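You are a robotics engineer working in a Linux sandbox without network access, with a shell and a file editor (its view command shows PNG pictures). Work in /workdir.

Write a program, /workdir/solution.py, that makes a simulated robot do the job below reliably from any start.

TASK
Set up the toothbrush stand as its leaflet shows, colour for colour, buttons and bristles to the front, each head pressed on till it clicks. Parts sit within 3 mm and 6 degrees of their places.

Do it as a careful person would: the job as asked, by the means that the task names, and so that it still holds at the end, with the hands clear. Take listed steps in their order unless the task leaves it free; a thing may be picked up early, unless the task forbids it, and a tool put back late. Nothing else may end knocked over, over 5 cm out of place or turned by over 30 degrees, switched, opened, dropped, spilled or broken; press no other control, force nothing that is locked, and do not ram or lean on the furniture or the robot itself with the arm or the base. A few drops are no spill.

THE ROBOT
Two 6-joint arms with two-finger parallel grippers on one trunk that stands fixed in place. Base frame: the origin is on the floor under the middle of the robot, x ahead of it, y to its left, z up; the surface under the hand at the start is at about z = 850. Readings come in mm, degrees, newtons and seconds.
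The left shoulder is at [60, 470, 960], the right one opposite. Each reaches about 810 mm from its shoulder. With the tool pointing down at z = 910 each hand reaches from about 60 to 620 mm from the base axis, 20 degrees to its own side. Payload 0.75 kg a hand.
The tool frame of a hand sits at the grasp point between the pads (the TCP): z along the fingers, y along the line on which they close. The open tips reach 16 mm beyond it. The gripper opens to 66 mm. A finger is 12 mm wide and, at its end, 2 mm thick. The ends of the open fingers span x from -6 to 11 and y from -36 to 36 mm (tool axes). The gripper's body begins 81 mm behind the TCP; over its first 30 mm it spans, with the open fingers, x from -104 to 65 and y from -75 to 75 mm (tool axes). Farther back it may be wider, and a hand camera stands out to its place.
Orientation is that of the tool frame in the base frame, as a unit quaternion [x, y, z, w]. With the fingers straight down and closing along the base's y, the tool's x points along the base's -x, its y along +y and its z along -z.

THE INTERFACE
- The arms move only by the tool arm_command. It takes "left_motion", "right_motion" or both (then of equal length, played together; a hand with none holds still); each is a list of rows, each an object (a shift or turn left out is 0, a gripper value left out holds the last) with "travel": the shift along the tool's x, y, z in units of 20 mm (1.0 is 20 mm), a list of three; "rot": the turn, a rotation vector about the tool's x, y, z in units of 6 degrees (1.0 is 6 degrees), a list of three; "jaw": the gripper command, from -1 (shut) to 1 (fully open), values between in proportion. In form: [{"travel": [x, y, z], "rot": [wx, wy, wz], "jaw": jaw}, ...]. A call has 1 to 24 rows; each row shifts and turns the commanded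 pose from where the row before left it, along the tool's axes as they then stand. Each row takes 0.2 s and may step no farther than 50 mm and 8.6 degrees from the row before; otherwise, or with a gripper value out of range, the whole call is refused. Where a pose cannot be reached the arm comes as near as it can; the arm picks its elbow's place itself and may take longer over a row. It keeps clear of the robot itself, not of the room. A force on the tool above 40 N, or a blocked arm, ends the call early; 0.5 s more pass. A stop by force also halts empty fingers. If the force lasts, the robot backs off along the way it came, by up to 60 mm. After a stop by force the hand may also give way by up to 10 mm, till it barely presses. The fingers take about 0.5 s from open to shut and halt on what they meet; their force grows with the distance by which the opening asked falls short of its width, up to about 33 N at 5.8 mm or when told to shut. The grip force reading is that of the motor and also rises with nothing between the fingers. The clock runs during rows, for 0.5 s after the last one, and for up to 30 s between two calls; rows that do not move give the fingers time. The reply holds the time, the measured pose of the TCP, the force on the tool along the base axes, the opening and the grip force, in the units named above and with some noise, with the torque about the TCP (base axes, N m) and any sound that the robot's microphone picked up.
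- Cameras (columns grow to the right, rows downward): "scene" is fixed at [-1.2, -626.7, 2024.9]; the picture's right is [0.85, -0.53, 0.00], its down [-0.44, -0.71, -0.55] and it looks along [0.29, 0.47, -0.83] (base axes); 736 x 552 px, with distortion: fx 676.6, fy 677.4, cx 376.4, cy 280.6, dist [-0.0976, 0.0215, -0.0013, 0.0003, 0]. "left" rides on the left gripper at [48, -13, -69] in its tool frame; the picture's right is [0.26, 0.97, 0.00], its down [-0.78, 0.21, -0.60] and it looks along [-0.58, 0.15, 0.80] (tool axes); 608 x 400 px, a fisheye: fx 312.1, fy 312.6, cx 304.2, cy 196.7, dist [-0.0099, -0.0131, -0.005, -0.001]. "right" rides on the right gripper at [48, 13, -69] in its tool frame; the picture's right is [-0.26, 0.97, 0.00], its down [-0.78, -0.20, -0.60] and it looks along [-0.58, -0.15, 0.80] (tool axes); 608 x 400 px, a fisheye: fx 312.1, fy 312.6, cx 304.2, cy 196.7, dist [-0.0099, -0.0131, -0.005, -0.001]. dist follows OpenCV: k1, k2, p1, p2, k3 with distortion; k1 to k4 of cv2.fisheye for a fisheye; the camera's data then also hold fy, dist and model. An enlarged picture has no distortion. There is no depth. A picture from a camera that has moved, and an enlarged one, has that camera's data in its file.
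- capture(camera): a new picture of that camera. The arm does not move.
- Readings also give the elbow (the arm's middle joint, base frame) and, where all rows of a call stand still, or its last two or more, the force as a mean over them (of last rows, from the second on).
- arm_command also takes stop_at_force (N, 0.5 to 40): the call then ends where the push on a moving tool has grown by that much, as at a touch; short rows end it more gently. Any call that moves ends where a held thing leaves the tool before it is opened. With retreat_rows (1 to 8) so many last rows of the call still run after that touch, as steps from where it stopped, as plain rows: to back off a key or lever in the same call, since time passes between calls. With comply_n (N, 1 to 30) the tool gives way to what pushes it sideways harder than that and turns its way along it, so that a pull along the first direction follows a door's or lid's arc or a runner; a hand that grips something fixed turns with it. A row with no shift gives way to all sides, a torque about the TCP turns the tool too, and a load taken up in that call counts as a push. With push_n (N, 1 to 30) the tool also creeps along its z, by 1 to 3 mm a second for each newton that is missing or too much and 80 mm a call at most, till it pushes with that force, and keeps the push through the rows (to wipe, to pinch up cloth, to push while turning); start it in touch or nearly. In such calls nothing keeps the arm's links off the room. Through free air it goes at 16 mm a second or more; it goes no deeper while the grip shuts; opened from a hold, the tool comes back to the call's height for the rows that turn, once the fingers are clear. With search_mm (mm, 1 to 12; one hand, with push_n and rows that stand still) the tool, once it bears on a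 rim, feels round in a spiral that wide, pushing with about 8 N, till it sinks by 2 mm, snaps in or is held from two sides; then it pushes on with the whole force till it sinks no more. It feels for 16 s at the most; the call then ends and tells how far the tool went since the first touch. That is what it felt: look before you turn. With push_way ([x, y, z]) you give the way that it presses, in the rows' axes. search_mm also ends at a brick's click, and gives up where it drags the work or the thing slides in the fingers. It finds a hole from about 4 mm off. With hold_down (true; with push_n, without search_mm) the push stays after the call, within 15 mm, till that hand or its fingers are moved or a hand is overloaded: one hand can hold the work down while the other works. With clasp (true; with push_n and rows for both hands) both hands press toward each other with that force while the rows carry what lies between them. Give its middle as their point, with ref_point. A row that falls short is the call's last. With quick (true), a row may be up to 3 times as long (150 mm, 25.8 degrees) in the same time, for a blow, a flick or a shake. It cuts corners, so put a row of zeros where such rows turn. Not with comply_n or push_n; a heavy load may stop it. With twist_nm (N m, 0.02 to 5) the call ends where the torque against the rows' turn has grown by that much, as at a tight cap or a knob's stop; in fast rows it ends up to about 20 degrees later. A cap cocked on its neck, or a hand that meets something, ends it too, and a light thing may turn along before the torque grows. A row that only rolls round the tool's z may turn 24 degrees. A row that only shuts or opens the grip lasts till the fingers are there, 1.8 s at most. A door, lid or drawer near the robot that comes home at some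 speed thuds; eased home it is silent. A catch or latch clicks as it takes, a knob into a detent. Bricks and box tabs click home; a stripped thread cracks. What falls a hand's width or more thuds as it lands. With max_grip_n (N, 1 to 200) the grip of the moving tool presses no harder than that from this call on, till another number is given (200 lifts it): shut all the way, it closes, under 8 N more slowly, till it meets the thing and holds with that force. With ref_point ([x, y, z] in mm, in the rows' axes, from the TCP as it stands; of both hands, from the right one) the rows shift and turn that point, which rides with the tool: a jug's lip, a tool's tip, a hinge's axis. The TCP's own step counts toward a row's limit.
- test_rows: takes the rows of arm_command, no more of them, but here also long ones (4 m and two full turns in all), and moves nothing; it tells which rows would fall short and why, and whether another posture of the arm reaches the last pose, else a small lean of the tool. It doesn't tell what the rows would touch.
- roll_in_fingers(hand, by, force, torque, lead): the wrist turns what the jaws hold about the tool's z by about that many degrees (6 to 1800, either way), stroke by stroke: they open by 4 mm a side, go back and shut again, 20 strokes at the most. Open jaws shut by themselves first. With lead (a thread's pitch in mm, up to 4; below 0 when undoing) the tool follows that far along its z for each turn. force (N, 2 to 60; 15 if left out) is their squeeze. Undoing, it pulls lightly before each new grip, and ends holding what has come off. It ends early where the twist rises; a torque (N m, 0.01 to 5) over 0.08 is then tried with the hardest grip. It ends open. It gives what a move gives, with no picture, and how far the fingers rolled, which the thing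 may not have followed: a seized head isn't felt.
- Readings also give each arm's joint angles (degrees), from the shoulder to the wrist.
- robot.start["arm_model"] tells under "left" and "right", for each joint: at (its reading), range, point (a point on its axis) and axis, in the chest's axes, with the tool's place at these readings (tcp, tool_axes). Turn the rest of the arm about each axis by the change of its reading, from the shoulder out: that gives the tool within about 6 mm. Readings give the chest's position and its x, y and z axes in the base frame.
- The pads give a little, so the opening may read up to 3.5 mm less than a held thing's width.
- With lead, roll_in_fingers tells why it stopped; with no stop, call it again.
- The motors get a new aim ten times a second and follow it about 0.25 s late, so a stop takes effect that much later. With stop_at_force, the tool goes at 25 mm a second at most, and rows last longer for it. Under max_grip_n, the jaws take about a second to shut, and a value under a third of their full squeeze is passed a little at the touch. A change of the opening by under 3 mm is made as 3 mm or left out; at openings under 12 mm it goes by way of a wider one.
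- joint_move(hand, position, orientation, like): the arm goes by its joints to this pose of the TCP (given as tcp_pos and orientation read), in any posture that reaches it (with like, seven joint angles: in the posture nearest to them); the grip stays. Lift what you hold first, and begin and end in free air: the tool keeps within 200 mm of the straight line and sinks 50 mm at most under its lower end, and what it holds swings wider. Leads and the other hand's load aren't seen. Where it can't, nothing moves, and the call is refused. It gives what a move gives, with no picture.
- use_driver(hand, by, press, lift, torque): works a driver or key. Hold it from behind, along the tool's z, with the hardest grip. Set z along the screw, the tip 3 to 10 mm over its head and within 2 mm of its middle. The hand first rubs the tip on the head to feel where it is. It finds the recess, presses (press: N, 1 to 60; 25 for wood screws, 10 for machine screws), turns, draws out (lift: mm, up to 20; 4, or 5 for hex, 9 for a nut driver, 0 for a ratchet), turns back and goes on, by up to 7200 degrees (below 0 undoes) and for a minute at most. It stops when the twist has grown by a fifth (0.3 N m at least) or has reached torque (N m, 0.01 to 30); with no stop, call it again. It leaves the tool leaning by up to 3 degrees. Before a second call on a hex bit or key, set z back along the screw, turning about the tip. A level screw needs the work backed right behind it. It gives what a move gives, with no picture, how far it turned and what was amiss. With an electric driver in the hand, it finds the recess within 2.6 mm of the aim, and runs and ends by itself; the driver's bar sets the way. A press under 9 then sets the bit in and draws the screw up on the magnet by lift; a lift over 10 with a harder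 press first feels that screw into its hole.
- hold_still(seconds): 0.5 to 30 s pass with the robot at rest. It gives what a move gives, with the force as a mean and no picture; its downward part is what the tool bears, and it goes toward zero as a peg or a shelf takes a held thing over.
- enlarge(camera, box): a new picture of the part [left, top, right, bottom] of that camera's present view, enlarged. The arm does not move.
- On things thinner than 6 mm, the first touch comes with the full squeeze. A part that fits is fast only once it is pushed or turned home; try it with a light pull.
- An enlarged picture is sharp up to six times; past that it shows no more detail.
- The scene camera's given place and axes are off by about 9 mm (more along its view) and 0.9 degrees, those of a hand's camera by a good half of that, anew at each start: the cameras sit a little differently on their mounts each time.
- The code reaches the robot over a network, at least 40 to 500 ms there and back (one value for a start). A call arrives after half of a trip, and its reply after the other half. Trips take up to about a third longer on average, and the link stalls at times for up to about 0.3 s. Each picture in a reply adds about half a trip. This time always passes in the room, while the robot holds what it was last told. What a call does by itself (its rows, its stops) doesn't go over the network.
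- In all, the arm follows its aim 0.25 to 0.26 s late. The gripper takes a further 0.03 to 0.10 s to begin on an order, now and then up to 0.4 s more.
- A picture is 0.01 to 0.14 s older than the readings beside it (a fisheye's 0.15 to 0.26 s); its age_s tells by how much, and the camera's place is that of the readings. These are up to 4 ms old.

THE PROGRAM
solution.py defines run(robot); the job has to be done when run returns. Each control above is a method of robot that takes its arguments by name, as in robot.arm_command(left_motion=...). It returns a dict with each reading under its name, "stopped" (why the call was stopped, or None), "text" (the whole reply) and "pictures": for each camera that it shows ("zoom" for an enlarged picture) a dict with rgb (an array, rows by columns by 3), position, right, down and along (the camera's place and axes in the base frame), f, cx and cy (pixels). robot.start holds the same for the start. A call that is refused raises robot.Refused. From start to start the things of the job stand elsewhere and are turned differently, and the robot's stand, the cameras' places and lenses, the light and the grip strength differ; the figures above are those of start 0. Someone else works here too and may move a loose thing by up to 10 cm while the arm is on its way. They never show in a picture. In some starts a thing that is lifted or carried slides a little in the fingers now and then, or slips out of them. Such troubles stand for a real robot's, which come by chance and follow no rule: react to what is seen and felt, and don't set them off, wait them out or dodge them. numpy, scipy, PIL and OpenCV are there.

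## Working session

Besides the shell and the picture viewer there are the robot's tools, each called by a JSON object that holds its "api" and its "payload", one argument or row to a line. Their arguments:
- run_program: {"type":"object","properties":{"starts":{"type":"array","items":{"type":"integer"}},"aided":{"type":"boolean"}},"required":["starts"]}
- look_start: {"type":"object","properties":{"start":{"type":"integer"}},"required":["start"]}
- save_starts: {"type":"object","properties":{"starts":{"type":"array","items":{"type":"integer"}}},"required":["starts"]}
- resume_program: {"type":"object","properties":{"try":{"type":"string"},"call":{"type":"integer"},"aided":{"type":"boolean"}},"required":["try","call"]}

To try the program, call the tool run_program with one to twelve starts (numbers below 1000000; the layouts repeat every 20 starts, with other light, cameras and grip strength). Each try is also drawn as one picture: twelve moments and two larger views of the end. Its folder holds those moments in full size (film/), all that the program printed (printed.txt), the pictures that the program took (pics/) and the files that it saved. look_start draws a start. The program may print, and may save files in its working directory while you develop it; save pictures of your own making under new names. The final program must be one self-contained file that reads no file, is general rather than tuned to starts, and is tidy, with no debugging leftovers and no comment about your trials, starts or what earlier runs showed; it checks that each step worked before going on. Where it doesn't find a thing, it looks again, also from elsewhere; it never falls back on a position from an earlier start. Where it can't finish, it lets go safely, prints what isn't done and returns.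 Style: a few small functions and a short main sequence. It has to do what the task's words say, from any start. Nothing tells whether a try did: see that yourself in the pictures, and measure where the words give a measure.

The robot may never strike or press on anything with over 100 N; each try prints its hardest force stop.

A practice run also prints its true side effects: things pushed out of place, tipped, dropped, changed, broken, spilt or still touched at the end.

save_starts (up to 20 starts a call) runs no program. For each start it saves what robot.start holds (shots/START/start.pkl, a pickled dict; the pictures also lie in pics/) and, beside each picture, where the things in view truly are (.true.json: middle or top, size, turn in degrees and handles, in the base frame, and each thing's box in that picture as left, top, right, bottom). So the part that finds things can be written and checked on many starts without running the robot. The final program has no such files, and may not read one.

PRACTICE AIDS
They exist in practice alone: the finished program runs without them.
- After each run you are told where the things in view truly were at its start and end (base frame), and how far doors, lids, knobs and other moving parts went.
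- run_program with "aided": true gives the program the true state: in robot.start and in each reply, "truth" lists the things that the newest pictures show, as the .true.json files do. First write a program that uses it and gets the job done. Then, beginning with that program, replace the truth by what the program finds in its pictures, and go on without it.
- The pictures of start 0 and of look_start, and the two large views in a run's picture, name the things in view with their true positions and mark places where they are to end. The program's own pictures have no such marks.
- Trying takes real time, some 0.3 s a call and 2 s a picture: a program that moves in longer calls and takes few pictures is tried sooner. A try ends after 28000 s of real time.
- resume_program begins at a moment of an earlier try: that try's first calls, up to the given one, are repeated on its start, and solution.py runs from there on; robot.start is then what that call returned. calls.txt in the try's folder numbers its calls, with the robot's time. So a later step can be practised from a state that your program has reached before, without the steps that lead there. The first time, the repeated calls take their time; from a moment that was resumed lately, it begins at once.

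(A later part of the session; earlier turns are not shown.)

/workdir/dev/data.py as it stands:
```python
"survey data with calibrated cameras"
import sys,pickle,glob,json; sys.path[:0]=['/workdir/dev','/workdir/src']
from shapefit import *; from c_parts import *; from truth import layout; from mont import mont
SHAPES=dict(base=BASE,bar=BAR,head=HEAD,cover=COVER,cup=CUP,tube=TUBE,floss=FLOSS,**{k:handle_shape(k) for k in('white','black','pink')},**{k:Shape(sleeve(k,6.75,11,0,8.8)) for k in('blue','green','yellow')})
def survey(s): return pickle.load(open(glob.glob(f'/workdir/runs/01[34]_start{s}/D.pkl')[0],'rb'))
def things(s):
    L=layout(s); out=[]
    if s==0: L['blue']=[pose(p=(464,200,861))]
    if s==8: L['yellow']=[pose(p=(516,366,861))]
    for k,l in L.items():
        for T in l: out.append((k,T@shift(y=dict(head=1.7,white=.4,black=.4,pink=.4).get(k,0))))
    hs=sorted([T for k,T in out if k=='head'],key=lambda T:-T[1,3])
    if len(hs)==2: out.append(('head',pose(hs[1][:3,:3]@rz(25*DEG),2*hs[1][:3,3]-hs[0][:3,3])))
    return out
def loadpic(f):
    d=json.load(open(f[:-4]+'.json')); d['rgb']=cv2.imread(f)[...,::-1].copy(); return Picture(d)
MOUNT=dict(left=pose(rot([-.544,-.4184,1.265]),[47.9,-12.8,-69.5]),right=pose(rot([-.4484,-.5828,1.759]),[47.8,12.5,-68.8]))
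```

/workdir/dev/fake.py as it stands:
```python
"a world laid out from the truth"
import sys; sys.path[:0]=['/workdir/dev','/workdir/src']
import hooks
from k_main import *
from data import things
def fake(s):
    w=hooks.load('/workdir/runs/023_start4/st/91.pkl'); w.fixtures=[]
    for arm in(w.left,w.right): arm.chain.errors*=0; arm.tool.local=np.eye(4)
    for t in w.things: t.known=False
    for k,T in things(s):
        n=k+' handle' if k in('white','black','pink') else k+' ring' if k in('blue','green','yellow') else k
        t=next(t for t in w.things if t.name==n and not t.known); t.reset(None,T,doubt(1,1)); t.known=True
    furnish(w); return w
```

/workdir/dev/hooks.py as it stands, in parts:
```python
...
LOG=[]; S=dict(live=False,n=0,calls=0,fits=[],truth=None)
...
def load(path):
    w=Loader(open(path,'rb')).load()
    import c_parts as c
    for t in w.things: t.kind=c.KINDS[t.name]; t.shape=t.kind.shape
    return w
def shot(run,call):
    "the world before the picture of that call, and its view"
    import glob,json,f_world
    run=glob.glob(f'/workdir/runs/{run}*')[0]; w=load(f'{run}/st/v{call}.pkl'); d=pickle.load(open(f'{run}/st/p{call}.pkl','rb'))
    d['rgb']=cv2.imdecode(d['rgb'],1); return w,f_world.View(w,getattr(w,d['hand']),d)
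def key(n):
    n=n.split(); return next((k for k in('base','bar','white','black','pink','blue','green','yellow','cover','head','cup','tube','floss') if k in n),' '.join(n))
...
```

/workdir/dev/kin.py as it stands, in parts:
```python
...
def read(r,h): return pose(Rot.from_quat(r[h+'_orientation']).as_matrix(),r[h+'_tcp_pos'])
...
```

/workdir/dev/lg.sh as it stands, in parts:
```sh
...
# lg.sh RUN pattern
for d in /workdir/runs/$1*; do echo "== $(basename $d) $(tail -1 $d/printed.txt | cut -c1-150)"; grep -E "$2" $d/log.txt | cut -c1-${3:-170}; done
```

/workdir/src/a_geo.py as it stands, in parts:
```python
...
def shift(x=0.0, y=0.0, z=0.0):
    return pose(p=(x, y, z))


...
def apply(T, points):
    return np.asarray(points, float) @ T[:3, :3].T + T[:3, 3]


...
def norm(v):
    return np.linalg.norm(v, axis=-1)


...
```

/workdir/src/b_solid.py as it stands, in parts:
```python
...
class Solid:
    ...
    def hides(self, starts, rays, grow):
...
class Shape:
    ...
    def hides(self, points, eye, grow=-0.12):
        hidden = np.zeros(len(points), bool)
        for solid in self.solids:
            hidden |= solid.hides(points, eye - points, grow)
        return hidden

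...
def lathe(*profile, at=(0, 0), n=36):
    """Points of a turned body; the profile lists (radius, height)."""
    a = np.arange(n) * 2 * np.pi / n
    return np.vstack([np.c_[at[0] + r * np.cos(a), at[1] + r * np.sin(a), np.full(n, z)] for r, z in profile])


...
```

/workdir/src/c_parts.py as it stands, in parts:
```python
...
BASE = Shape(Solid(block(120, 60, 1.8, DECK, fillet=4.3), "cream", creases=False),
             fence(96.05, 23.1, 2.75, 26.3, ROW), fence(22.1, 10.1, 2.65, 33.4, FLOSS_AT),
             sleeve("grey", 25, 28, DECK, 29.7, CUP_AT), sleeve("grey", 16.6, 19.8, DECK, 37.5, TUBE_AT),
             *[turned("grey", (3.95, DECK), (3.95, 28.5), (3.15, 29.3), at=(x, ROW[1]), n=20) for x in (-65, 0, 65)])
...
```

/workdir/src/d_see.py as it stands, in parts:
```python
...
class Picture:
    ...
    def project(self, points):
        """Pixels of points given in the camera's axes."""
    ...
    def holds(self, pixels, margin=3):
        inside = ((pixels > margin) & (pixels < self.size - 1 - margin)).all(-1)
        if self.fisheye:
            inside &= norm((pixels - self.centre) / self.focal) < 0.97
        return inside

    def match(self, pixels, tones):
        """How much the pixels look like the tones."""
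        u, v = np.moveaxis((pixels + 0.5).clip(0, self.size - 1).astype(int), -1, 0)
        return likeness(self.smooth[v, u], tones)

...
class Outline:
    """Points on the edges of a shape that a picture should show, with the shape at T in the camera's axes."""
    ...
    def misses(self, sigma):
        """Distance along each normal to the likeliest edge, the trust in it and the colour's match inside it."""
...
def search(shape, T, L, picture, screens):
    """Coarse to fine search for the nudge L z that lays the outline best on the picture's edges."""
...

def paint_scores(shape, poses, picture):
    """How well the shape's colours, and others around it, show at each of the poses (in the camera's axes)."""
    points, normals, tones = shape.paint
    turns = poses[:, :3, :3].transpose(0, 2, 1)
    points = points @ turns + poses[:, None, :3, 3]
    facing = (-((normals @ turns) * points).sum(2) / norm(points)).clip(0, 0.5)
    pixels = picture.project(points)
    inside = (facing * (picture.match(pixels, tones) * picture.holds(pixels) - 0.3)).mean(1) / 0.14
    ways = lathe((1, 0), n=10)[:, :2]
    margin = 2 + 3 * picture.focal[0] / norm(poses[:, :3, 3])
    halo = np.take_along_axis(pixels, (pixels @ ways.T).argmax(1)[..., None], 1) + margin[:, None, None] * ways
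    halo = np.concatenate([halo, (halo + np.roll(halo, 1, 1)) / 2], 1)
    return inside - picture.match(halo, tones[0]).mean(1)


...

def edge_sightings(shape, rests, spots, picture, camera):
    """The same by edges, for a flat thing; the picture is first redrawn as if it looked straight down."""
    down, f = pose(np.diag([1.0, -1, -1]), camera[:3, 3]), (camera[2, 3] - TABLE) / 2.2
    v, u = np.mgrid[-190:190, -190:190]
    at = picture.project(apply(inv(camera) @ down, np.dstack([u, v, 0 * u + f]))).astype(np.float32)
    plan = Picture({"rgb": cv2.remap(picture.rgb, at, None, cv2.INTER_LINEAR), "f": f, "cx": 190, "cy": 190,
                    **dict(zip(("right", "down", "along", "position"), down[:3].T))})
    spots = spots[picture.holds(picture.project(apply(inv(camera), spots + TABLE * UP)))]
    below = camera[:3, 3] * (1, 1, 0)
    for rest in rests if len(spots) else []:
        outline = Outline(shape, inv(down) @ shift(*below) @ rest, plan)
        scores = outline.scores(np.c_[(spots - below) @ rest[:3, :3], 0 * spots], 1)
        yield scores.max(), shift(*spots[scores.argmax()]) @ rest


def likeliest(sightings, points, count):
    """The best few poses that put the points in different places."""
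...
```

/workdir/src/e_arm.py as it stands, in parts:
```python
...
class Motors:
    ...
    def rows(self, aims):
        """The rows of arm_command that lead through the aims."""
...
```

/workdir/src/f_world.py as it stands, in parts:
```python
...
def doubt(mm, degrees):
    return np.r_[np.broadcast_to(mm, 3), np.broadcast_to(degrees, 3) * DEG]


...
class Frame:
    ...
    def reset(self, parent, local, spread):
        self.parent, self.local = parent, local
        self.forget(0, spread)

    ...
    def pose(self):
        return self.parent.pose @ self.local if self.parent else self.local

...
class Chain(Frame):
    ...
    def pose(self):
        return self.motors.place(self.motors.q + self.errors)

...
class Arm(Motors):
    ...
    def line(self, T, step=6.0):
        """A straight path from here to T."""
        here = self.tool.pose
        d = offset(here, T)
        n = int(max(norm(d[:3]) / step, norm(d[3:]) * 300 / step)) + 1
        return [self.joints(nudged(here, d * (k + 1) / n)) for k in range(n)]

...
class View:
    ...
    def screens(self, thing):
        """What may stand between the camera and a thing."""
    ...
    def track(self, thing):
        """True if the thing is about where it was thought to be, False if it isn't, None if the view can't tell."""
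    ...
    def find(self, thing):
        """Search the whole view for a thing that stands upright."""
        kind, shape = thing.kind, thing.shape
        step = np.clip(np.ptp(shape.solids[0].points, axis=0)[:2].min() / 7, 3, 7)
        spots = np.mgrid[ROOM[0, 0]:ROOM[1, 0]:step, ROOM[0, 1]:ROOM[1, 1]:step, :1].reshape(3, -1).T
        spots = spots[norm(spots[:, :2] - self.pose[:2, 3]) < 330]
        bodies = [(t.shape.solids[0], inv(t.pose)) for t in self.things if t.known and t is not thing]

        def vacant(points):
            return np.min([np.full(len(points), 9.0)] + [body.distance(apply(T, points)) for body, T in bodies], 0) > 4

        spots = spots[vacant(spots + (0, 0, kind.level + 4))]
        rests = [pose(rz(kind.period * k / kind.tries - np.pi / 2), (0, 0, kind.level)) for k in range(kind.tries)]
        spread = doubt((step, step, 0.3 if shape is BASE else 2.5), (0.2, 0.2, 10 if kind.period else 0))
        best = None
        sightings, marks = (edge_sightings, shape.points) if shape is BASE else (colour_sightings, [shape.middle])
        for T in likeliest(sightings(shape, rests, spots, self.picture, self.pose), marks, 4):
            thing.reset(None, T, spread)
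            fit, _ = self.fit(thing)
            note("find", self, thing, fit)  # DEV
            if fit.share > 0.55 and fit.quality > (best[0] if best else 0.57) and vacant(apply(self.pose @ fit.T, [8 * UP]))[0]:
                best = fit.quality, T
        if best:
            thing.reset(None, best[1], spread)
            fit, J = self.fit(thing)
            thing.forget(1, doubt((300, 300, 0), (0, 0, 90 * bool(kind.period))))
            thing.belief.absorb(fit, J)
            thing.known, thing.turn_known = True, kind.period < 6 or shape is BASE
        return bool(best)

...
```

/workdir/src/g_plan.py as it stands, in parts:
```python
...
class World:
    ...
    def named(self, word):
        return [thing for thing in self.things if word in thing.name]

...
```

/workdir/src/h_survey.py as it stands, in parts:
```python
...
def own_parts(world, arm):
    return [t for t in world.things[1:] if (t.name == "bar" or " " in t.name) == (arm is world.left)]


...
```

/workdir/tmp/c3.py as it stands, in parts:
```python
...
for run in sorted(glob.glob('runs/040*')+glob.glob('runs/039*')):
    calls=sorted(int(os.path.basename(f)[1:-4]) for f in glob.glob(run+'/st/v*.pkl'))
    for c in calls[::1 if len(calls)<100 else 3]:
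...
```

View /workdir/tmp/m.png

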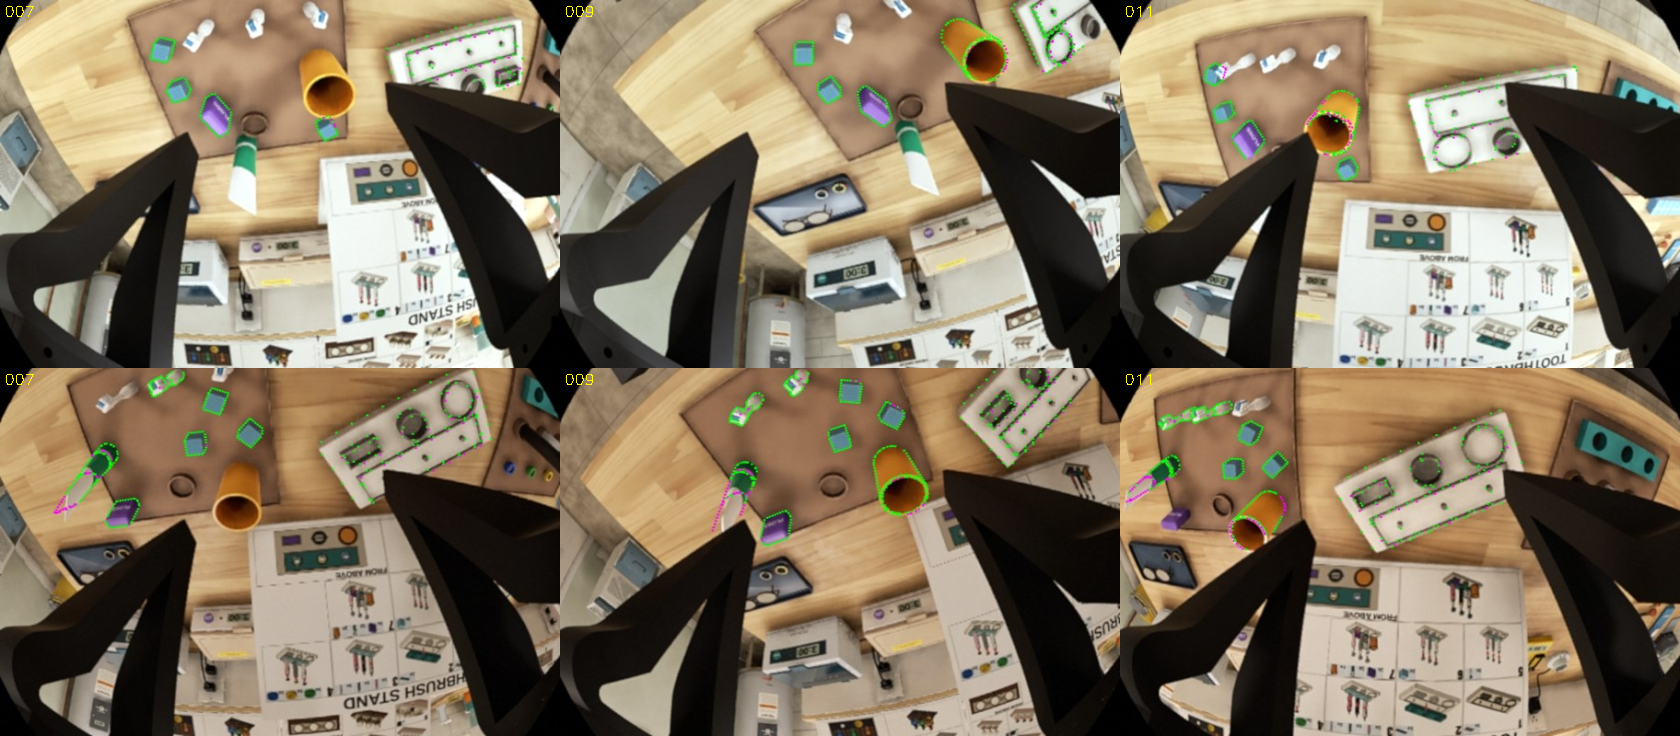

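```bash
cd /workdir; export OMP_NUM_THREADS=1 OPENBLAS_NUM_THREADS=1
cat > tmp/s2.py <<'E'
import sys; sys.path[:0]=['/workdir/dev']
from fake import *
import f_world
real=f_world.likeliest
for run,c in (('040_start24',11),('040_start24',15),('040_start30',9),('040_start30',15),('040_start35',12)):
    w,v=hooks.shot(run,c); L=things(int(run[-2:])%20); v.track(w.base)
    for t in w.things[1:]: t.known=False
    for name in('head','cup','tube'):
        t=w.named(name)[0]; tr=np.array([T[:2,3] for n,T in L if n==name])
        def spy(sightings,points,count):
            S=list(sightings); near=[max([s for s,T in S if norm(T[:2,3]-p)<12],default=-9) for p in tr]
            b=real(S,points,count); print(run[-2:],c,name,len(S),'true',np.round(near,2).tolist(),'top',['%.2f%s'%(max(s for s,U in S if U is T),'*'*int(norm(tr-T[:2,3]).min()<12)) for T in b],end=' ')
            return b
        f_world.likeliest=spy; hooks.LOG.clear(); v.find(t); t.known=False
        print(['%.2f/%.2f/s%.1f'%(l[3].edges,l[3].colour,l[3].share) for l in hooks.LOG if l[0]=='find'])
E
python tmp/s2.py
```

```text
24 11 head 8127 true [-0.32, -0.33, -0.22] top ['0.39', '0.33'] ['0.36/0.82/s1.0', '0.30/0.83/s1.0']
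24 11 cup 20 true [-0.03] top [] []
24 11 tube 15 true [0.04] top [] []
24 15 head 8348 true [-0.27, -0.1, 0.03] top ['0.41', '0.31', '0.29', '0.29'] ['0.53/0.61/s1.0', '0.15/0.87/s1.0', '0.27/0.88/s1.0', '0.33/0.67/s1.0']
24 15 cup 8 true [-9] top [] []
24 15 tube 0 true [-9] top [] []
30 9 head 6867 true [-9, -9, -9] top ['0.39', '0.36', '0.30', '0.27'] ['0.33/1.00/s0.5', '0.00/0.00/s0.0', '0.50/0.74/s1.0', '0.25/1.00/s0.4']
30 9 cup 71 true [0.52] top ['0.59', '0.25*', '0.24'] ['0.66/0.75/s1.0', '0.68/0.73/s1.0', '0.67/0.73/s1.0']
30 9 tube 10 true [0.13] top [] []
30 15 head 5018 true [-9, -9, -9] top ['0.43', '0.40', '0.38', '0.34'] ['0.30/0.94/s1.0', '0.21/0.82/s1.0', '0.26/0.80/s1.0', '0.21/0.86/s1.0']
30 15 cup 27 true [0.31] top ['0.31*'] ['0.61/0.37/s0.9']
30 15 tube 153 true [0.41] top ['0.45', '0.27*'] ['0.66/0.79/s1.0', '0.32/0.55/s1.0']
35 12 head 7282 true [-0.08, 0.16, 0.28] top ['0.49', '0.47', '0.40', '0.39'] ['0.23/0.85/s1.0', '0.29/0.57/s1.0', '0.29/0.87/s1.0', '0.32/0.90/s1.0']
35 12 cup 27 true [0.37] top ['0.37*'] ['0.70/0.42/s1.0']
35 12 tube 218 true [0.47] top ['0.50', '0.47*'] ['0.60/0.71/s1.0', '0.49/0.72/s1.0']
```

```bash
cd /workdir; export OMP_NUM_THREADS=1 OPENBLAS_NUM_THREADS=1
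python - <<'E'
def sub(f,a,b):
    s=open(f).read(); assert s.count(a)==1,(f,a,s.count(a)); open(f,'w').write(s.replace(a,b))
s=open('src/d_see.py').read()
a,b=s.index('def paint_scores'),s.index('def edge_sightings')
s=s[:a]+'''def sightings(shape, rests, spots, picture, camera):
    """Scores and poses of a shape in one of its rests, shifted to one of the spots; only where its colour shows."""
    body = shape.solids[0]
    probe = body.middle + lathe((0.37 * np.ptp(body.points, axis=0)[:2].min(), 0), n=5)
    for rest in rests:
        pixels = picture.project(apply(inv(camera), spots[:, None] + apply(rest, probe)))
        tinted = spots[(picture.match(pixels, TONES[body.colour]) * picture.holds(pixels)).mean(1) > 0.3]
        cells, members = np.unique((tinted / 60).round(), axis=0, return_inverse=True)
        for k in range(len(cells)):
            near = tinted[members == k]
            outline = Outline(shape, inv(camera) @ shift(*near.mean(0)) @ rest, picture, count=100)
            if outline.share > 0.5 and len(outline.points) > 15:
                scores = outline.scores(np.c_[(near - near.mean(0)) @ rest[:3, :3], 0 * near], 1)
                yield scores.max(), shift(*near[scores.argmax()]) @ rest


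'''+s[b:]
open('src/d_see.py','w').write(s)
sub('src/f_world.py','''        sightings, marks = (edge_sightings, shape.points) if shape is BASE else (colour_sightings, [shape.middle])
        for T in likeliest(sightings(''','''        scan, marks = (edge_sightings, shape.points) if shape is BASE else (sightings, [shape.middle])
        for T in likeliest(scan(''')
E
cat > tmp/s1.py <<'E'
"find benchmark: runs, kinds"
import sys; sys.path[:0]=['/workdir/dev']
from fake import *
import glob,os,re,time,f_world,collections
tot=collections.defaultdict(lambda:np.zeros(4)); kinds=sys.argv[2].split(','); verbose=len(sys.argv)>3
real=f_world.likeliest; last={}
def spy(s,p,n): last['S']=list(s); last['b']=real(last['S'],p,n); return last['b']
f_world.likeliest=spy
for run in sorted(sum([glob.glob('runs/'+a) for a in sys.argv[1].split(',')],[])):
    s=int(run.split('start')[1]); L=things(s%20); log=open(run+'/log.txt').read(); end=int(re.search(r'\[(\d+)\] unknown',log)[1])
    calls=sorted(c for c in(int(os.path.basename(f)[1:-4]) for f in glob.glob(run+'/st/v*.pkl')) if c<=end)
    for c in calls:
        w,v=hooks.shot(os.path.basename(run),c)
        if not w.base.known: continue
        v.track(w.base); M=w.base.pose@inv(dict(L)['base']); pool=list(L); true={}
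        for t in w.things[1:]:
            i=next(i for i,(k,T) in enumerate(pool) if k==hooks.key(t.name)); true[t]=M@pool.pop(i)[1]; t.reset(None,true[t],doubt(1,1)); t.known=True
        mine=[t for t in own_parts(w,v.arm) if kinds==['all'] or hooks.key(t.name) in kinds]
        vis=[t for t in mine if norm(true[t][:2,3]-v.pose[:2,3])<320 and Outline(t.shape,inv(v.pose)@true[t],v.picture,v.screens(t)).share>.8]
        for t in w.things[1:]: t.known=False
        logs={}
        for t in mine:
            hooks.LOG.clear(); t0=time.time(); ok=v.find(t); k=hooks.key(t.name); tot[k][3]+=time.time()-t0; logs[k]=(dict(last),[l[3] for l in hooks.LOG if l[0]=='find'])
            if ok and min(norm(true[u][:2,3]-t.pose[:2,3]) for u in mine if u.name==t.name)>18:
                tot[k][2]+=1
                if verbose: print('FALSE',s,c,k,t.pose[:3,3],['%.2f/%.2f/%.1f/L%.0f'%(f.edges,f.colour,f.share,f.length) for f in logs[k][1]])
        for u in vis:
            k=hooks.key(u.name); tot[k][1]+=1
            if any(t.known and t.name==u.name and norm(true[u][:2,3]-t.pose[:2,3])<18 for t in mine): tot[k][0]+=1
            elif verbose:
                l,fits=logs[k]; near=lambda T:norm(T[:2,3]-true[u][:2,3])<15
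                print('miss',s,c,k,'true %.2f'%max([x for x,T in l['S'] if near(T)],default=-9),*['%.2f%s:%.2f/%.2f'%(max(x for x,U in l['S'] if U is T),'*'*int(near(T)),f.edges,f.colour) for T,f in zip(l['b'],fits)])
print({k:'%d/%d f%d %.0fs'%tuple(x) for k,x in tot.items()})
E
python tmp/s1.py "040_start2*" all > tmp/a.txt & python tmp/s1.py "040_start3[059]" all > tmp/b.txt; wait; cat tmp/a.txt tmp/b.txt
```

```text
{'cup': '6/10 f0 3s', 'tube': '6/10 f0 3s', 'floss': '12/12 f0 5s', 'head': '37/37 f2 47s', 'cover': '32/32 f1 12s', 'bar': '6/6 f0 6s', 'white': '8/12 f2 4s', 'black': '11/11 f1 3s', 'pink': '5/8 f0 4s', 'blue': '9/11 f0 2s', 'yellow': '2/5 f0 1s', 'green': '7/7 f0 1s'}
{'cup': '10/17 f0 3s', 'tube': '11/12 f0 4s', 'floss': '8/8 f0 6s', 'head': '25/25 f1 47s', 'cover': '38/38 f0 14s', 'bar': '6/8 f0 5s', 'white': '12/14 f0 5s', 'black': '12/18 f0 3s', 'pink': '11/12 f0 4s', 'blue': '12/15 f0 2s', 'yellow': '6/10 f0 2s', 'green': '9/10 f0 2s'}
```

```bash
cd /workdir; export OMP_NUM_THREADS=1 OPENBLAS_NUM_THREADS=1
python tmp/s1.py "040_start2*" all v > tmp/a.txt & python tmp/s1.py "040_start3[059]" cup,tube,bar,white,black,pink,blue,yellow,green v > tmp/b.txt; wait; cat tmp/a.txt tmp/b.txt | grep -v "^{" | sed 's/0\././g' | sort -k4,4 -s | cut -c1-110
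```

```text
miss 39 24 bar true 1.03 1.03*:.53/.83 .60:.36/.56 .59:.29/.29 .52:.55/.84
miss 39 38 bar true .99 .99*:.52/.84 .76:.41/.61 .66:.34/.57 .56:.41/.62
FALSE 22 16 black [499.6  326.75 853.58] ['.79/.79/.6/L202', '.22/.55/1.0/L350', '.00/.00/.0/L0', '.00/.00/.0/
miss 39 26 black true .92 .92*:.50/.74 .81:.00/.00 .72:.00/.00 .72:.28/.07
miss 39 28 black true .92 .92*:.56/.70 .80:.00/.00 .73:.00/.00 .66:.30/.56
miss 39 30 black true .87 .87*:.54/.62 .82:.00/.00 .80:.00/.00 .73:.00/.00
miss 39 32 black true .95 .95*:.55/.71 .85:.00/.00 .81:.00/.00 .74:.00/.00
miss 39 36 black true .97 .97*:.46/.78 .81:.00/.00 .80:.00/.00 .75:.00/.00
miss 39 38 black true .89 .89*:.48/.68 .79:.00/.00 .78:.00/.00 .76:.00/.00
miss 24 33 blue true .98 .98*:.72/.41
miss 24 35 blue true .84 .84*:.75/.34
miss 30 35 blue true -9.00
miss 39 18 blue true -9.00
miss 39 22 blue true .97 .97*:.63/.38
FALSE 24 5 cover [ 68.14 -18.51  854.3 ] ['.00/.00/.0/L0', '.64/.76/1.0/L81', '.57/.75/1.0/L81', '.00/.00/.0/L
miss 22 5 cup true 1.05 1.05*:.99/.29 .49:.99/.29 .37:.99/.28 .37:.99/.28
miss 24 11 cup true .97 .97*:.83/.25 .36:.28/.21 .31:.27/.21
miss 24 15 cup true .68 .68*:.71/.19 .39:.34/.09 .34:.72/.19 .28:.40/.23
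miss 24 17 cup true .86 .86*:.80/.39 .43:.80/.38 .41:.80/.38 .25:.80/.38
miss 30 15 cup true .98 .98*:.61/.39 .59:.62/.38 .43:.62/.39 .38:.57/.43
miss 30 17 cup true 1.02 1.02*:.79/.39 .54:.77/.41 .44:.78/.39 .37:.76/.39
miss 30 22 cup true 1.05 1.05*:.61/.49 .64:.67/.43 .58:.62/.45 .29:.64/.45
miss 35 12 cup true 1.03 1.03*:.70/.42 .52:.74/.42 .24:.74/.44
miss 35 18 cup true .72 .72*:.85/.20
miss 35 21 cup true 1.01 1.01*:.87/.29 .35:.88/.30 .18:.38/.12
miss 35 25 cup true 1.02 1.02*:.61/.54 .61:.59/.48 .32:.23/.14 .31:.26/.01
miss 39 22 green true .95 .95*:.66/.38
FALSE 22 5 head [681.36 -74.69 854.04] ['.48/.83/1.0/L188', '.61/.79/1.0/L180', '.51/.83/1.0/L201', '.29/.62/.
FALSE 22 7 head [ 467.38 -203.52  854.98] ['.61/.57/.8/L198', '.53/.80/.8/L168', '.56/.54/.6/L135', '.96/.85/1
miss 24 37 pink true -9.00 .63:.27/.23 .58:.23/.42 .57:.20/.55 .55:.55/.43
miss 24 39 pink true -9.00 .64:.36/.44 .62:.43/.52 .58:.60/.65 .53:.20/.54
miss 24 43 pink true .55 .67:.27/.51 .65:.25/.53 .55*:.64/.46 .54:.20/.42
miss 39 30 pink true .93 .93*:.47/.80 .67:.46/.72 .65:.38/.39 .64:.35/.53
miss 24 11 tube true .98 .98*:.59/.49 .47:.41/.48
miss 24 13 tube true .99 .99*:.59/.53 .42:.28/.54
miss 24 20 tube true .98 .98*:.57/.49 .53:.32/.34 .50:.57/.49 .43:.50/.40
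miss 24 24 tube true .98 .98*:.61/.51 .58:.39/.50
miss 30 13 tube true .78 .78*:.57/.55
miss 22 26 white true .96 .96*:.49/.89 .73:.19/.76 .71:.69/.47 .63:.46/.90
miss 22 30 white true .91 .91*:.53/.96 .69:.32/.89 .65:.21/.93 .63:.63/.34
FALSE 24 37 white [434.36 34.18 855.16] ['.63/.80/1.0/L388', '.60/.44/.9/L322', '.69/.61/1.0/L386', '.22/.53/.
miss 24 37 white true .87 .87*:.63/.80 .83:.60/.44 .82:.69/.61 .73:.22/.53
FALSE 24 39 white [434.31 341.19 855.76] ['.74/.48/1.0/L376', '.55/.86/1.0/L386', '.70/.62/1.0/L386', '.15/.81
miss 24 39 white true .88 .91:.74/.48 .88*:.55/.86 .84:.70/.62 .69:.15/.81
miss 39 26 white true .94 .94*:.55/.88 .72:.26/.73 .61:.25/.71 .61:.45/.89
miss 39 34 white true .94 .94*:.47/.95 .75:.27/.90 .71:.33/.85 .69:.21/.88
miss 22 26 yellow true .90 .90*:.79/.33
miss 24 37 yellow true .77 .77*:.80/.34
miss 24 43 yellow true 1.00 1.00*:.86/.38
miss 39 26 yellow true .80 .80*:.83/.38
miss 39 28 yellow true .95 .95*:.68/.47
miss 39 34 yellow true 1.00 1.00*:.67/.48
miss 39 38 yellow true -9.00
```

```bash
cd /workdir; export OMP_NUM_THREADS=1 OPENBLAS_NUM_THREADS=1
cat > tmp/s3.py <<'E'
"dump candidate features"
import sys; sys.path[:0]=['/workdir/dev']
from fake import *
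import glob,os,re,time,f_world,pickle
real=f_world.likeliest; last={}
def spy(s,p,n): last['S']=list(s); last['b']=real(last['S'],p,n); return last['b']
f_world.likeliest=spy; rows=[]
for run in sorted(sum([glob.glob('runs/'+a) for a in sys.argv[1].split(',')],[])):
    s=int(run.split('start')[1]); L=things(s%20); log=open(run+'/log.txt').read(); end=int(re.search(r'\[(\d+)\] unknown',log)[1])
    calls=sorted(c for c in(int(os.path.basename(f)[1:-4]) for f in glob.glob(run+'/st/v*.pkl')) if c<=end)
    for c in calls:
        w,v=hooks.shot(os.path.basename(run),c)
        if not w.base.known: continue
        v.track(w.base); M=w.base.pose@inv(dict(L)['base']); done=set()
        for t in own_parts(w,v.arm):
            k=hooks.key(t.name)
            if k in done: continue
            done.add(k)
            for u in w.things[1:]: u.known=False
            hooks.LOG.clear(); v.find(t); t.known=False
            for T,f in zip(last['b'],[l[3] for l in hooks.LOG if l[0]=='find']):
                if not f.length: continue
                W=v.pose@f.T; d=min(norm((M@U)[:2,3]-W[:2,3]) for n,U in L if n==k)
                P,N,Tn=t.shape.paint; eye=inv(f.T)[:3,3]; p=v.picture
                ok=(((eye-P)*N).sum(1)/norm(eye-P)>.3)&~t.shape.hides(P,eye); U=p.project(apply(f.T,P)); ok&=p.holds(U)
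                for sh,S,g in v.screens(t): ok&=~sh.hides(apply(inv(S)@f.T,P),inv(S)[:3,3],1)
                m=p.match(U,Tn); body=np.arange(len(P))<40
                rows.append(dict(s=s,c=c,k=k,d=d,score=max(x for x,U_ in last['S'] if U_ is T),edges=f.edges,rim=f.colour,share=f.share,paint=m[ok].mean() if ok.any() else 0,body=m[ok&body].mean() if (ok&body).any() else 0,len=f.length,T=f.T,z=f.surprise))
pickle.dump(rows,open(sys.argv[2],'wb'))
E
python tmp/s3.py "040_start2*,040_start31" tmp/a.pkl & python tmp/s3.py "040_start3[0569]" tmp/b.pkl; wait
cat > tmp/s4.py <<'E'
import pickle,numpy as np,cv2
R=pickle.load(open('tmp/a.pkl','rb'))+pickle.load(open('tmp/b.pkl','rb')); R=[r for r in R if r['share']>.6]
K=sorted({r['k'] for r in R}); tiles=[]
for k in K:
    im=np.full((270,540,3),255,np.uint8)
    for g in np.arange(0,1.01,.2):
        for o in(0,270): cv2.line(im,(o+int(10+g*250),10),(o+int(10+g*250),260),(220,)*3); cv2.line(im,(o+10,int(260-g*250)),(o+260,int(260-g*250)),(220,)*3)
    for r in R:
        if r['k']==k:
            col=(0,160,0) if r['d']<12 else (0,0,255) if r['d']>25 else (255,100,0)
            cv2.circle(im,(int(10+r['edges']*250),int(260-r['body']*250)),2,col,-1); cv2.circle(im,(int(280+r['edges']*250),int(260-(r['score']-.2)*250)),2,col,-1)
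    cv2.putText(im,k,(12,250),0,.6,(0,0,0),1); tiles.append(im)
cv2.imwrite('tmp/m.png',np.vstack([np.hstack(tiles[i:i+3]) for i in range(0,12,3)]))
E
python tmp/s4.py
```

```text
(no output)
```

View /workdir/tmp/m.png

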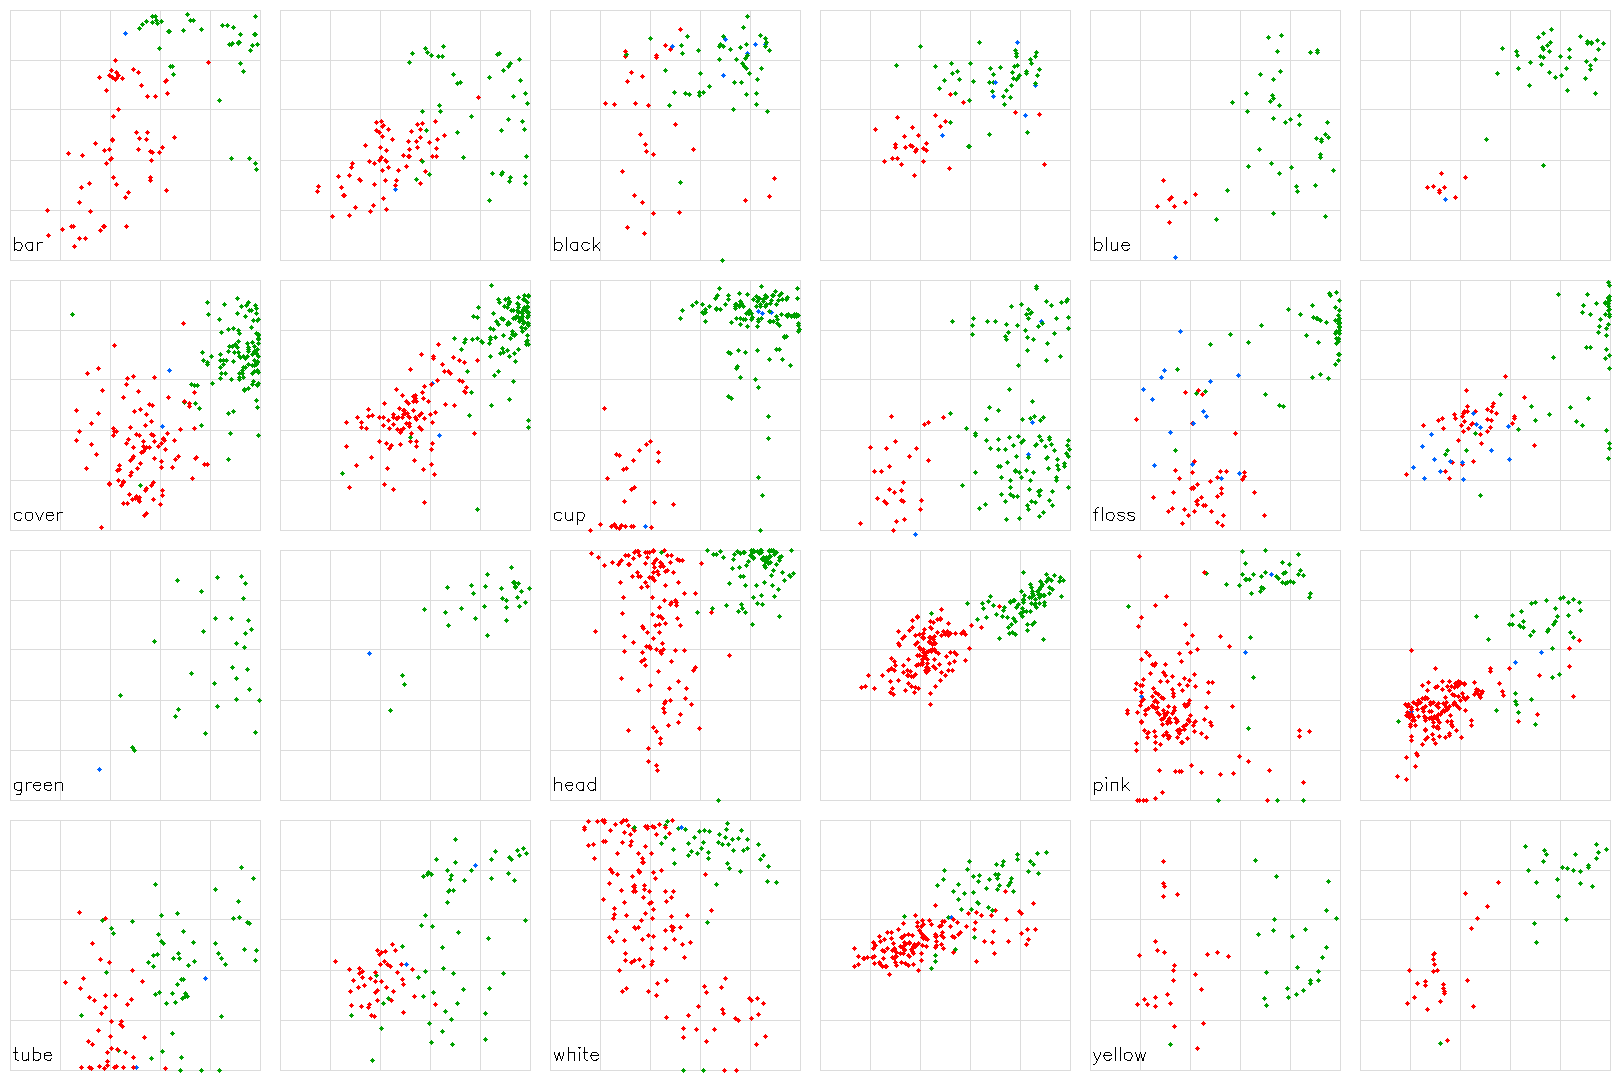

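```bash
cd /workdir; export OMP_NUM_THREADS=1 OPENBLAS_NUM_THREADS=1
cat > tmp/s5.py <<'E'
import sys; sys.path[:0]=['/workdir/dev']
from fake import *
import pickle
R=pickle.load(open('tmp/a.pkl','rb'))+pickle.load(open('tmp/b.pkl','rb')); R=[r for r in R if r['share']>.6]
B=[r for r in R if r['d']<12 and r['score']>.87 and r['edges']<.6]; tiles=[]; used=set()
for r in B:
    if (r['s'],r['k']) in used or len(tiles)==12: continue
    used.add((r['s'],r['k'])); w,v=hooks.shot('040_start%d'%r['s'],r['c']); t=next(t for t in w.things if hooks.key(t.name)==r['k'])
    o=Outline(t.shape,r['T'],v.picture,[],200); m,tr,_=o.misses(1.0); c=o.pixels.mean(0); h=np.ptp(o.pixels,axis=0).max()/2+12; k=200/h
    im=cv2.warpAffine(v.picture.rgb[...,::-1],np.array([[k,0,200-k*c[0]],[0,k,200-k*c[1]]]),(400,400),flags=cv2.INTER_CUBIC)
    for u,a,b in zip(o.pixels,m,tr): cv2.circle(im,tuple(((u-c)*k+200).astype(int)),1,(0,255,0) if abs(a)<.9 and b>.5 else (255,0,255) if b>.5 else (255,255,0),-1)
    cv2.putText(im,'%d/%d %.2f z%.0f'%(r['s'],r['c'],r['edges'],r['z']),(5,20),0,.6,(0,255,255),2); tiles.append(im)
cv2.imwrite('tmp/m.png',np.vstack([np.hstack(tiles[i:i+4]) for i in range(0,len(tiles)//4*4,4)]))
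# linear rule on the best candidate of each cluster
X=[r for r in R if r['d']>25 or r['d']<12 and r['score']==max(q['score'] for q in R if (q['s'],q['c'],q['k'])==(r['s'],r['c'],r['k']) and abs(q['d']-r['d'])<1.5)]
y=np.array([r['d']<12 for r in X])
for a,b in((.5,.2),(.5,.3),(.5,.45),(.8,.3),(.8,.5),(1,.5),(.3,.3)):
    m=np.array([r['score']+a*r['edges']+b*r['body'] for r in X]); f=np.sort(m[~y])[::-1]
    print(a,b,[(round(f[n],2),round((m[y]>f[n]).mean(),2)) for n in(0,2,5,10)])
E
python tmp/s5.py
```

```text
0.5 0.2 [(np.float64(1.45), np.float64(0.64)), (np.float64(1.4), np.float64(0.71)), (np.float64(1.36), np.float64(0.77)), (np.float64(1.33), np.float64(0.8))]
0.5 0.3 [(np.float64(1.51), np.float64(0.66)), (np.float64(1.48), np.float64(0.69)), (np.float64(1.44), np.float64(0.74)), (np.float64(1.42), np.float64(0.77))]
0.5 0.45 [(np.float64(1.63), np.float64(0.63)), (np.float64(1.6), np.float64(0.67)), (np.float64(1.57), np.float64(0.71)), (np.float64(1.55), np.float64(0.73))]
0.8 0.3 [(np.float64(1.72), np.float64(0.64)), (np.float64(1.69), np.float64(0.68)), (np.float64(1.63), np.float64(0.76)), (np.float64(1.59), np.float64(0.8))]
0.8 0.5 [(np.float64(1.88), np.float64(0.63)), (np.float64(1.86), np.float64(0.66)), (np.float64(1.78), np.float64(0.74)), (np.float64(1.73), np.float64(0.78))]
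1 0.5 [(np.float64(2.04), np.float64(0.61)), (np.float64(1.98), np.float64(0.68)), (np.float64(1.88), np.float64(0.78)), (np.float64(1.85), np.float64(0.8))]
0.3 0.3 [(np.float64(1.36), np.float64(0.65)), (np.float64(1.35), np.float64(0.68)), (np.float64(1.34), np.float64(0.7)), (np.float64(1.31), np.float64(0.74))]
```

View /workdir/tmp/m.png

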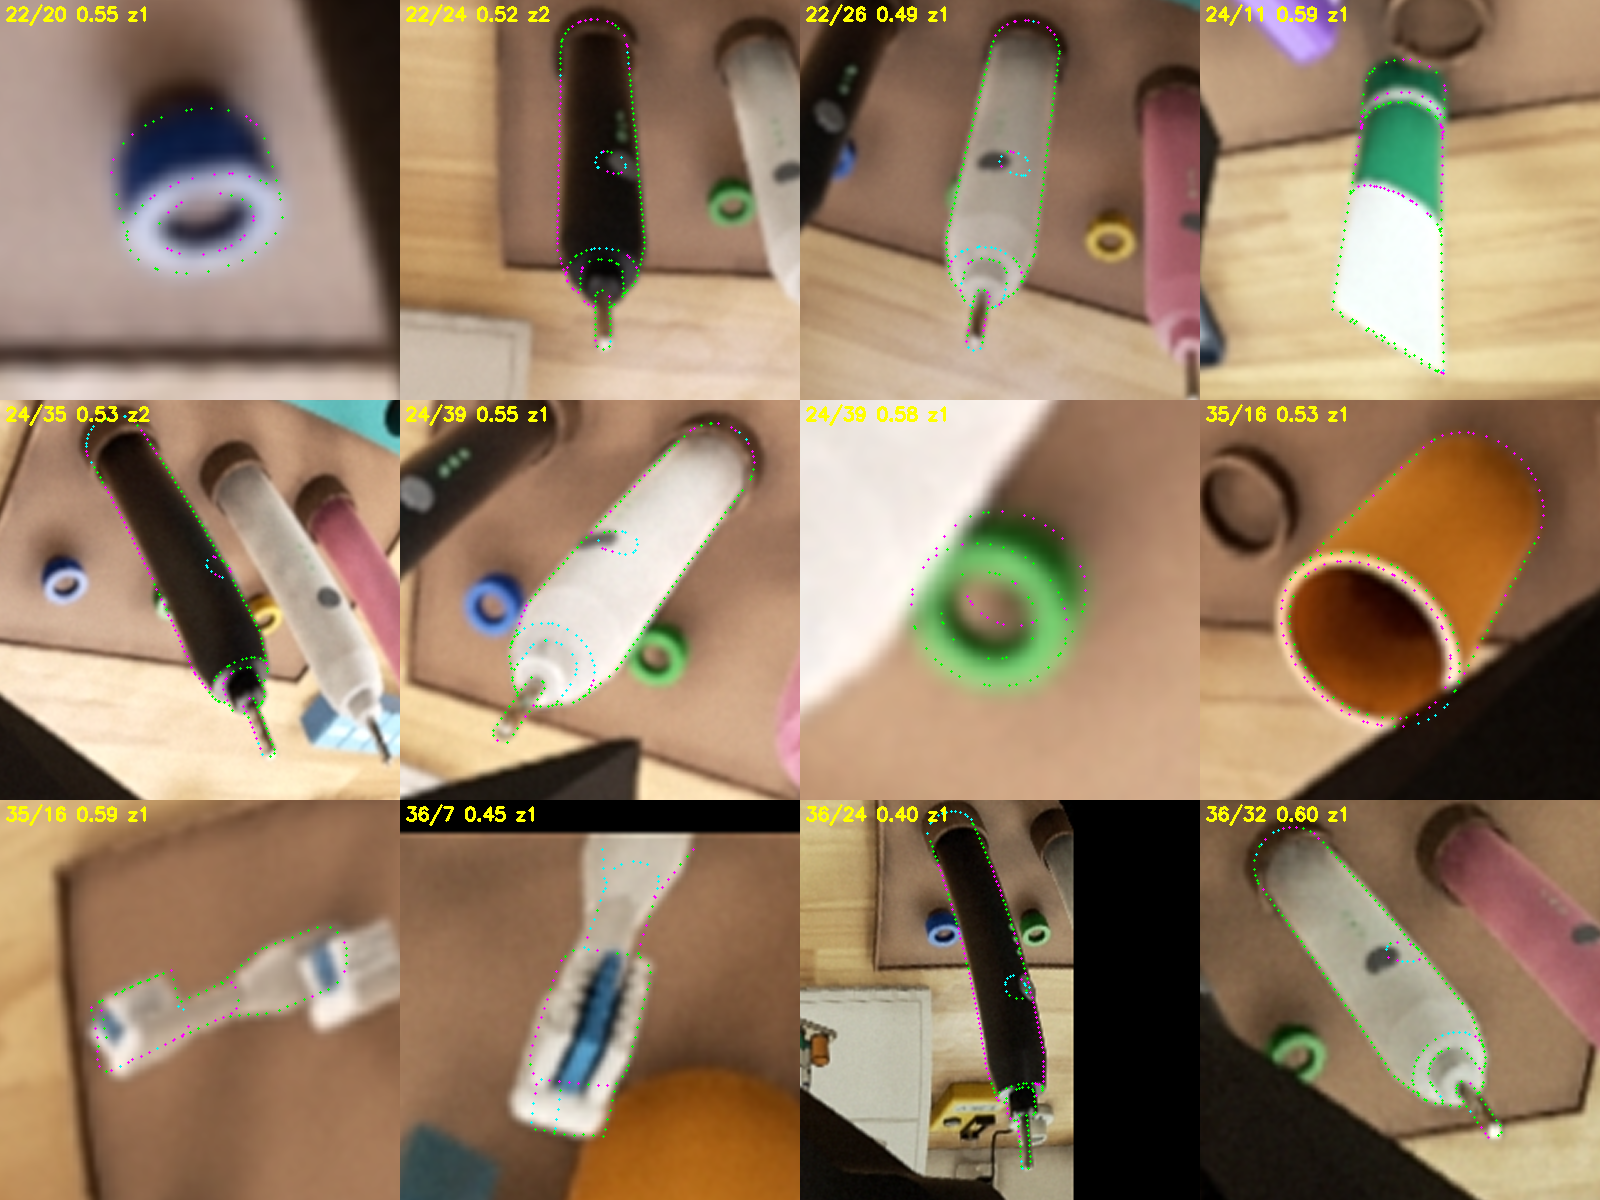

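```bash
cd /workdir; ls; wc -l src/*.py dev/*; cat solution.py
```

```text
dev
mont.py
pics
runs
shots
solution.py
src
start0
tmp
     90 src/a_geo.py
    122 src/b_solid.py
     77 src/c_parts.py
    232 src/d_see.py
     93 src/e_arm.py
    320 src/f_world.py
    136 src/g_plan.py
     93 src/h_survey.py
     84 src/i_base.py
    257 src/j_pick.py
     91 src/k_main.py
      0 dev/__pycache__
     17 dev/data.py
     13 dev/fake.py
    106 dev/hooks.py
     54 dev/kin.py
      3 dev/lg.sh
     28 dev/models.py
     17 dev/plot.py
     19 dev/rec.py
     53 dev/shapefit.py
     14 dev/truth.py
   1919 total
import os; os.environ['OMP_NUM_THREADS']=os.environ['OPENBLAS_NUM_THREADS']='1'
import sys; sys.path[:0]=['/workdir/dev','/workdir/src']
import hooks,traceback
from k_main import *
def run(robot):
    robot=hooks.Rec(robot); w=World(robot)
    try:
        look_around(w); set_up(w)
        w.park(w.left); w.park(w.right); print('done')
    except Exception as e:
        note('FAIL',traceback.format_exc()); print('FAIL',repr(e))wc: dev/__pycache__: Is a directory
```

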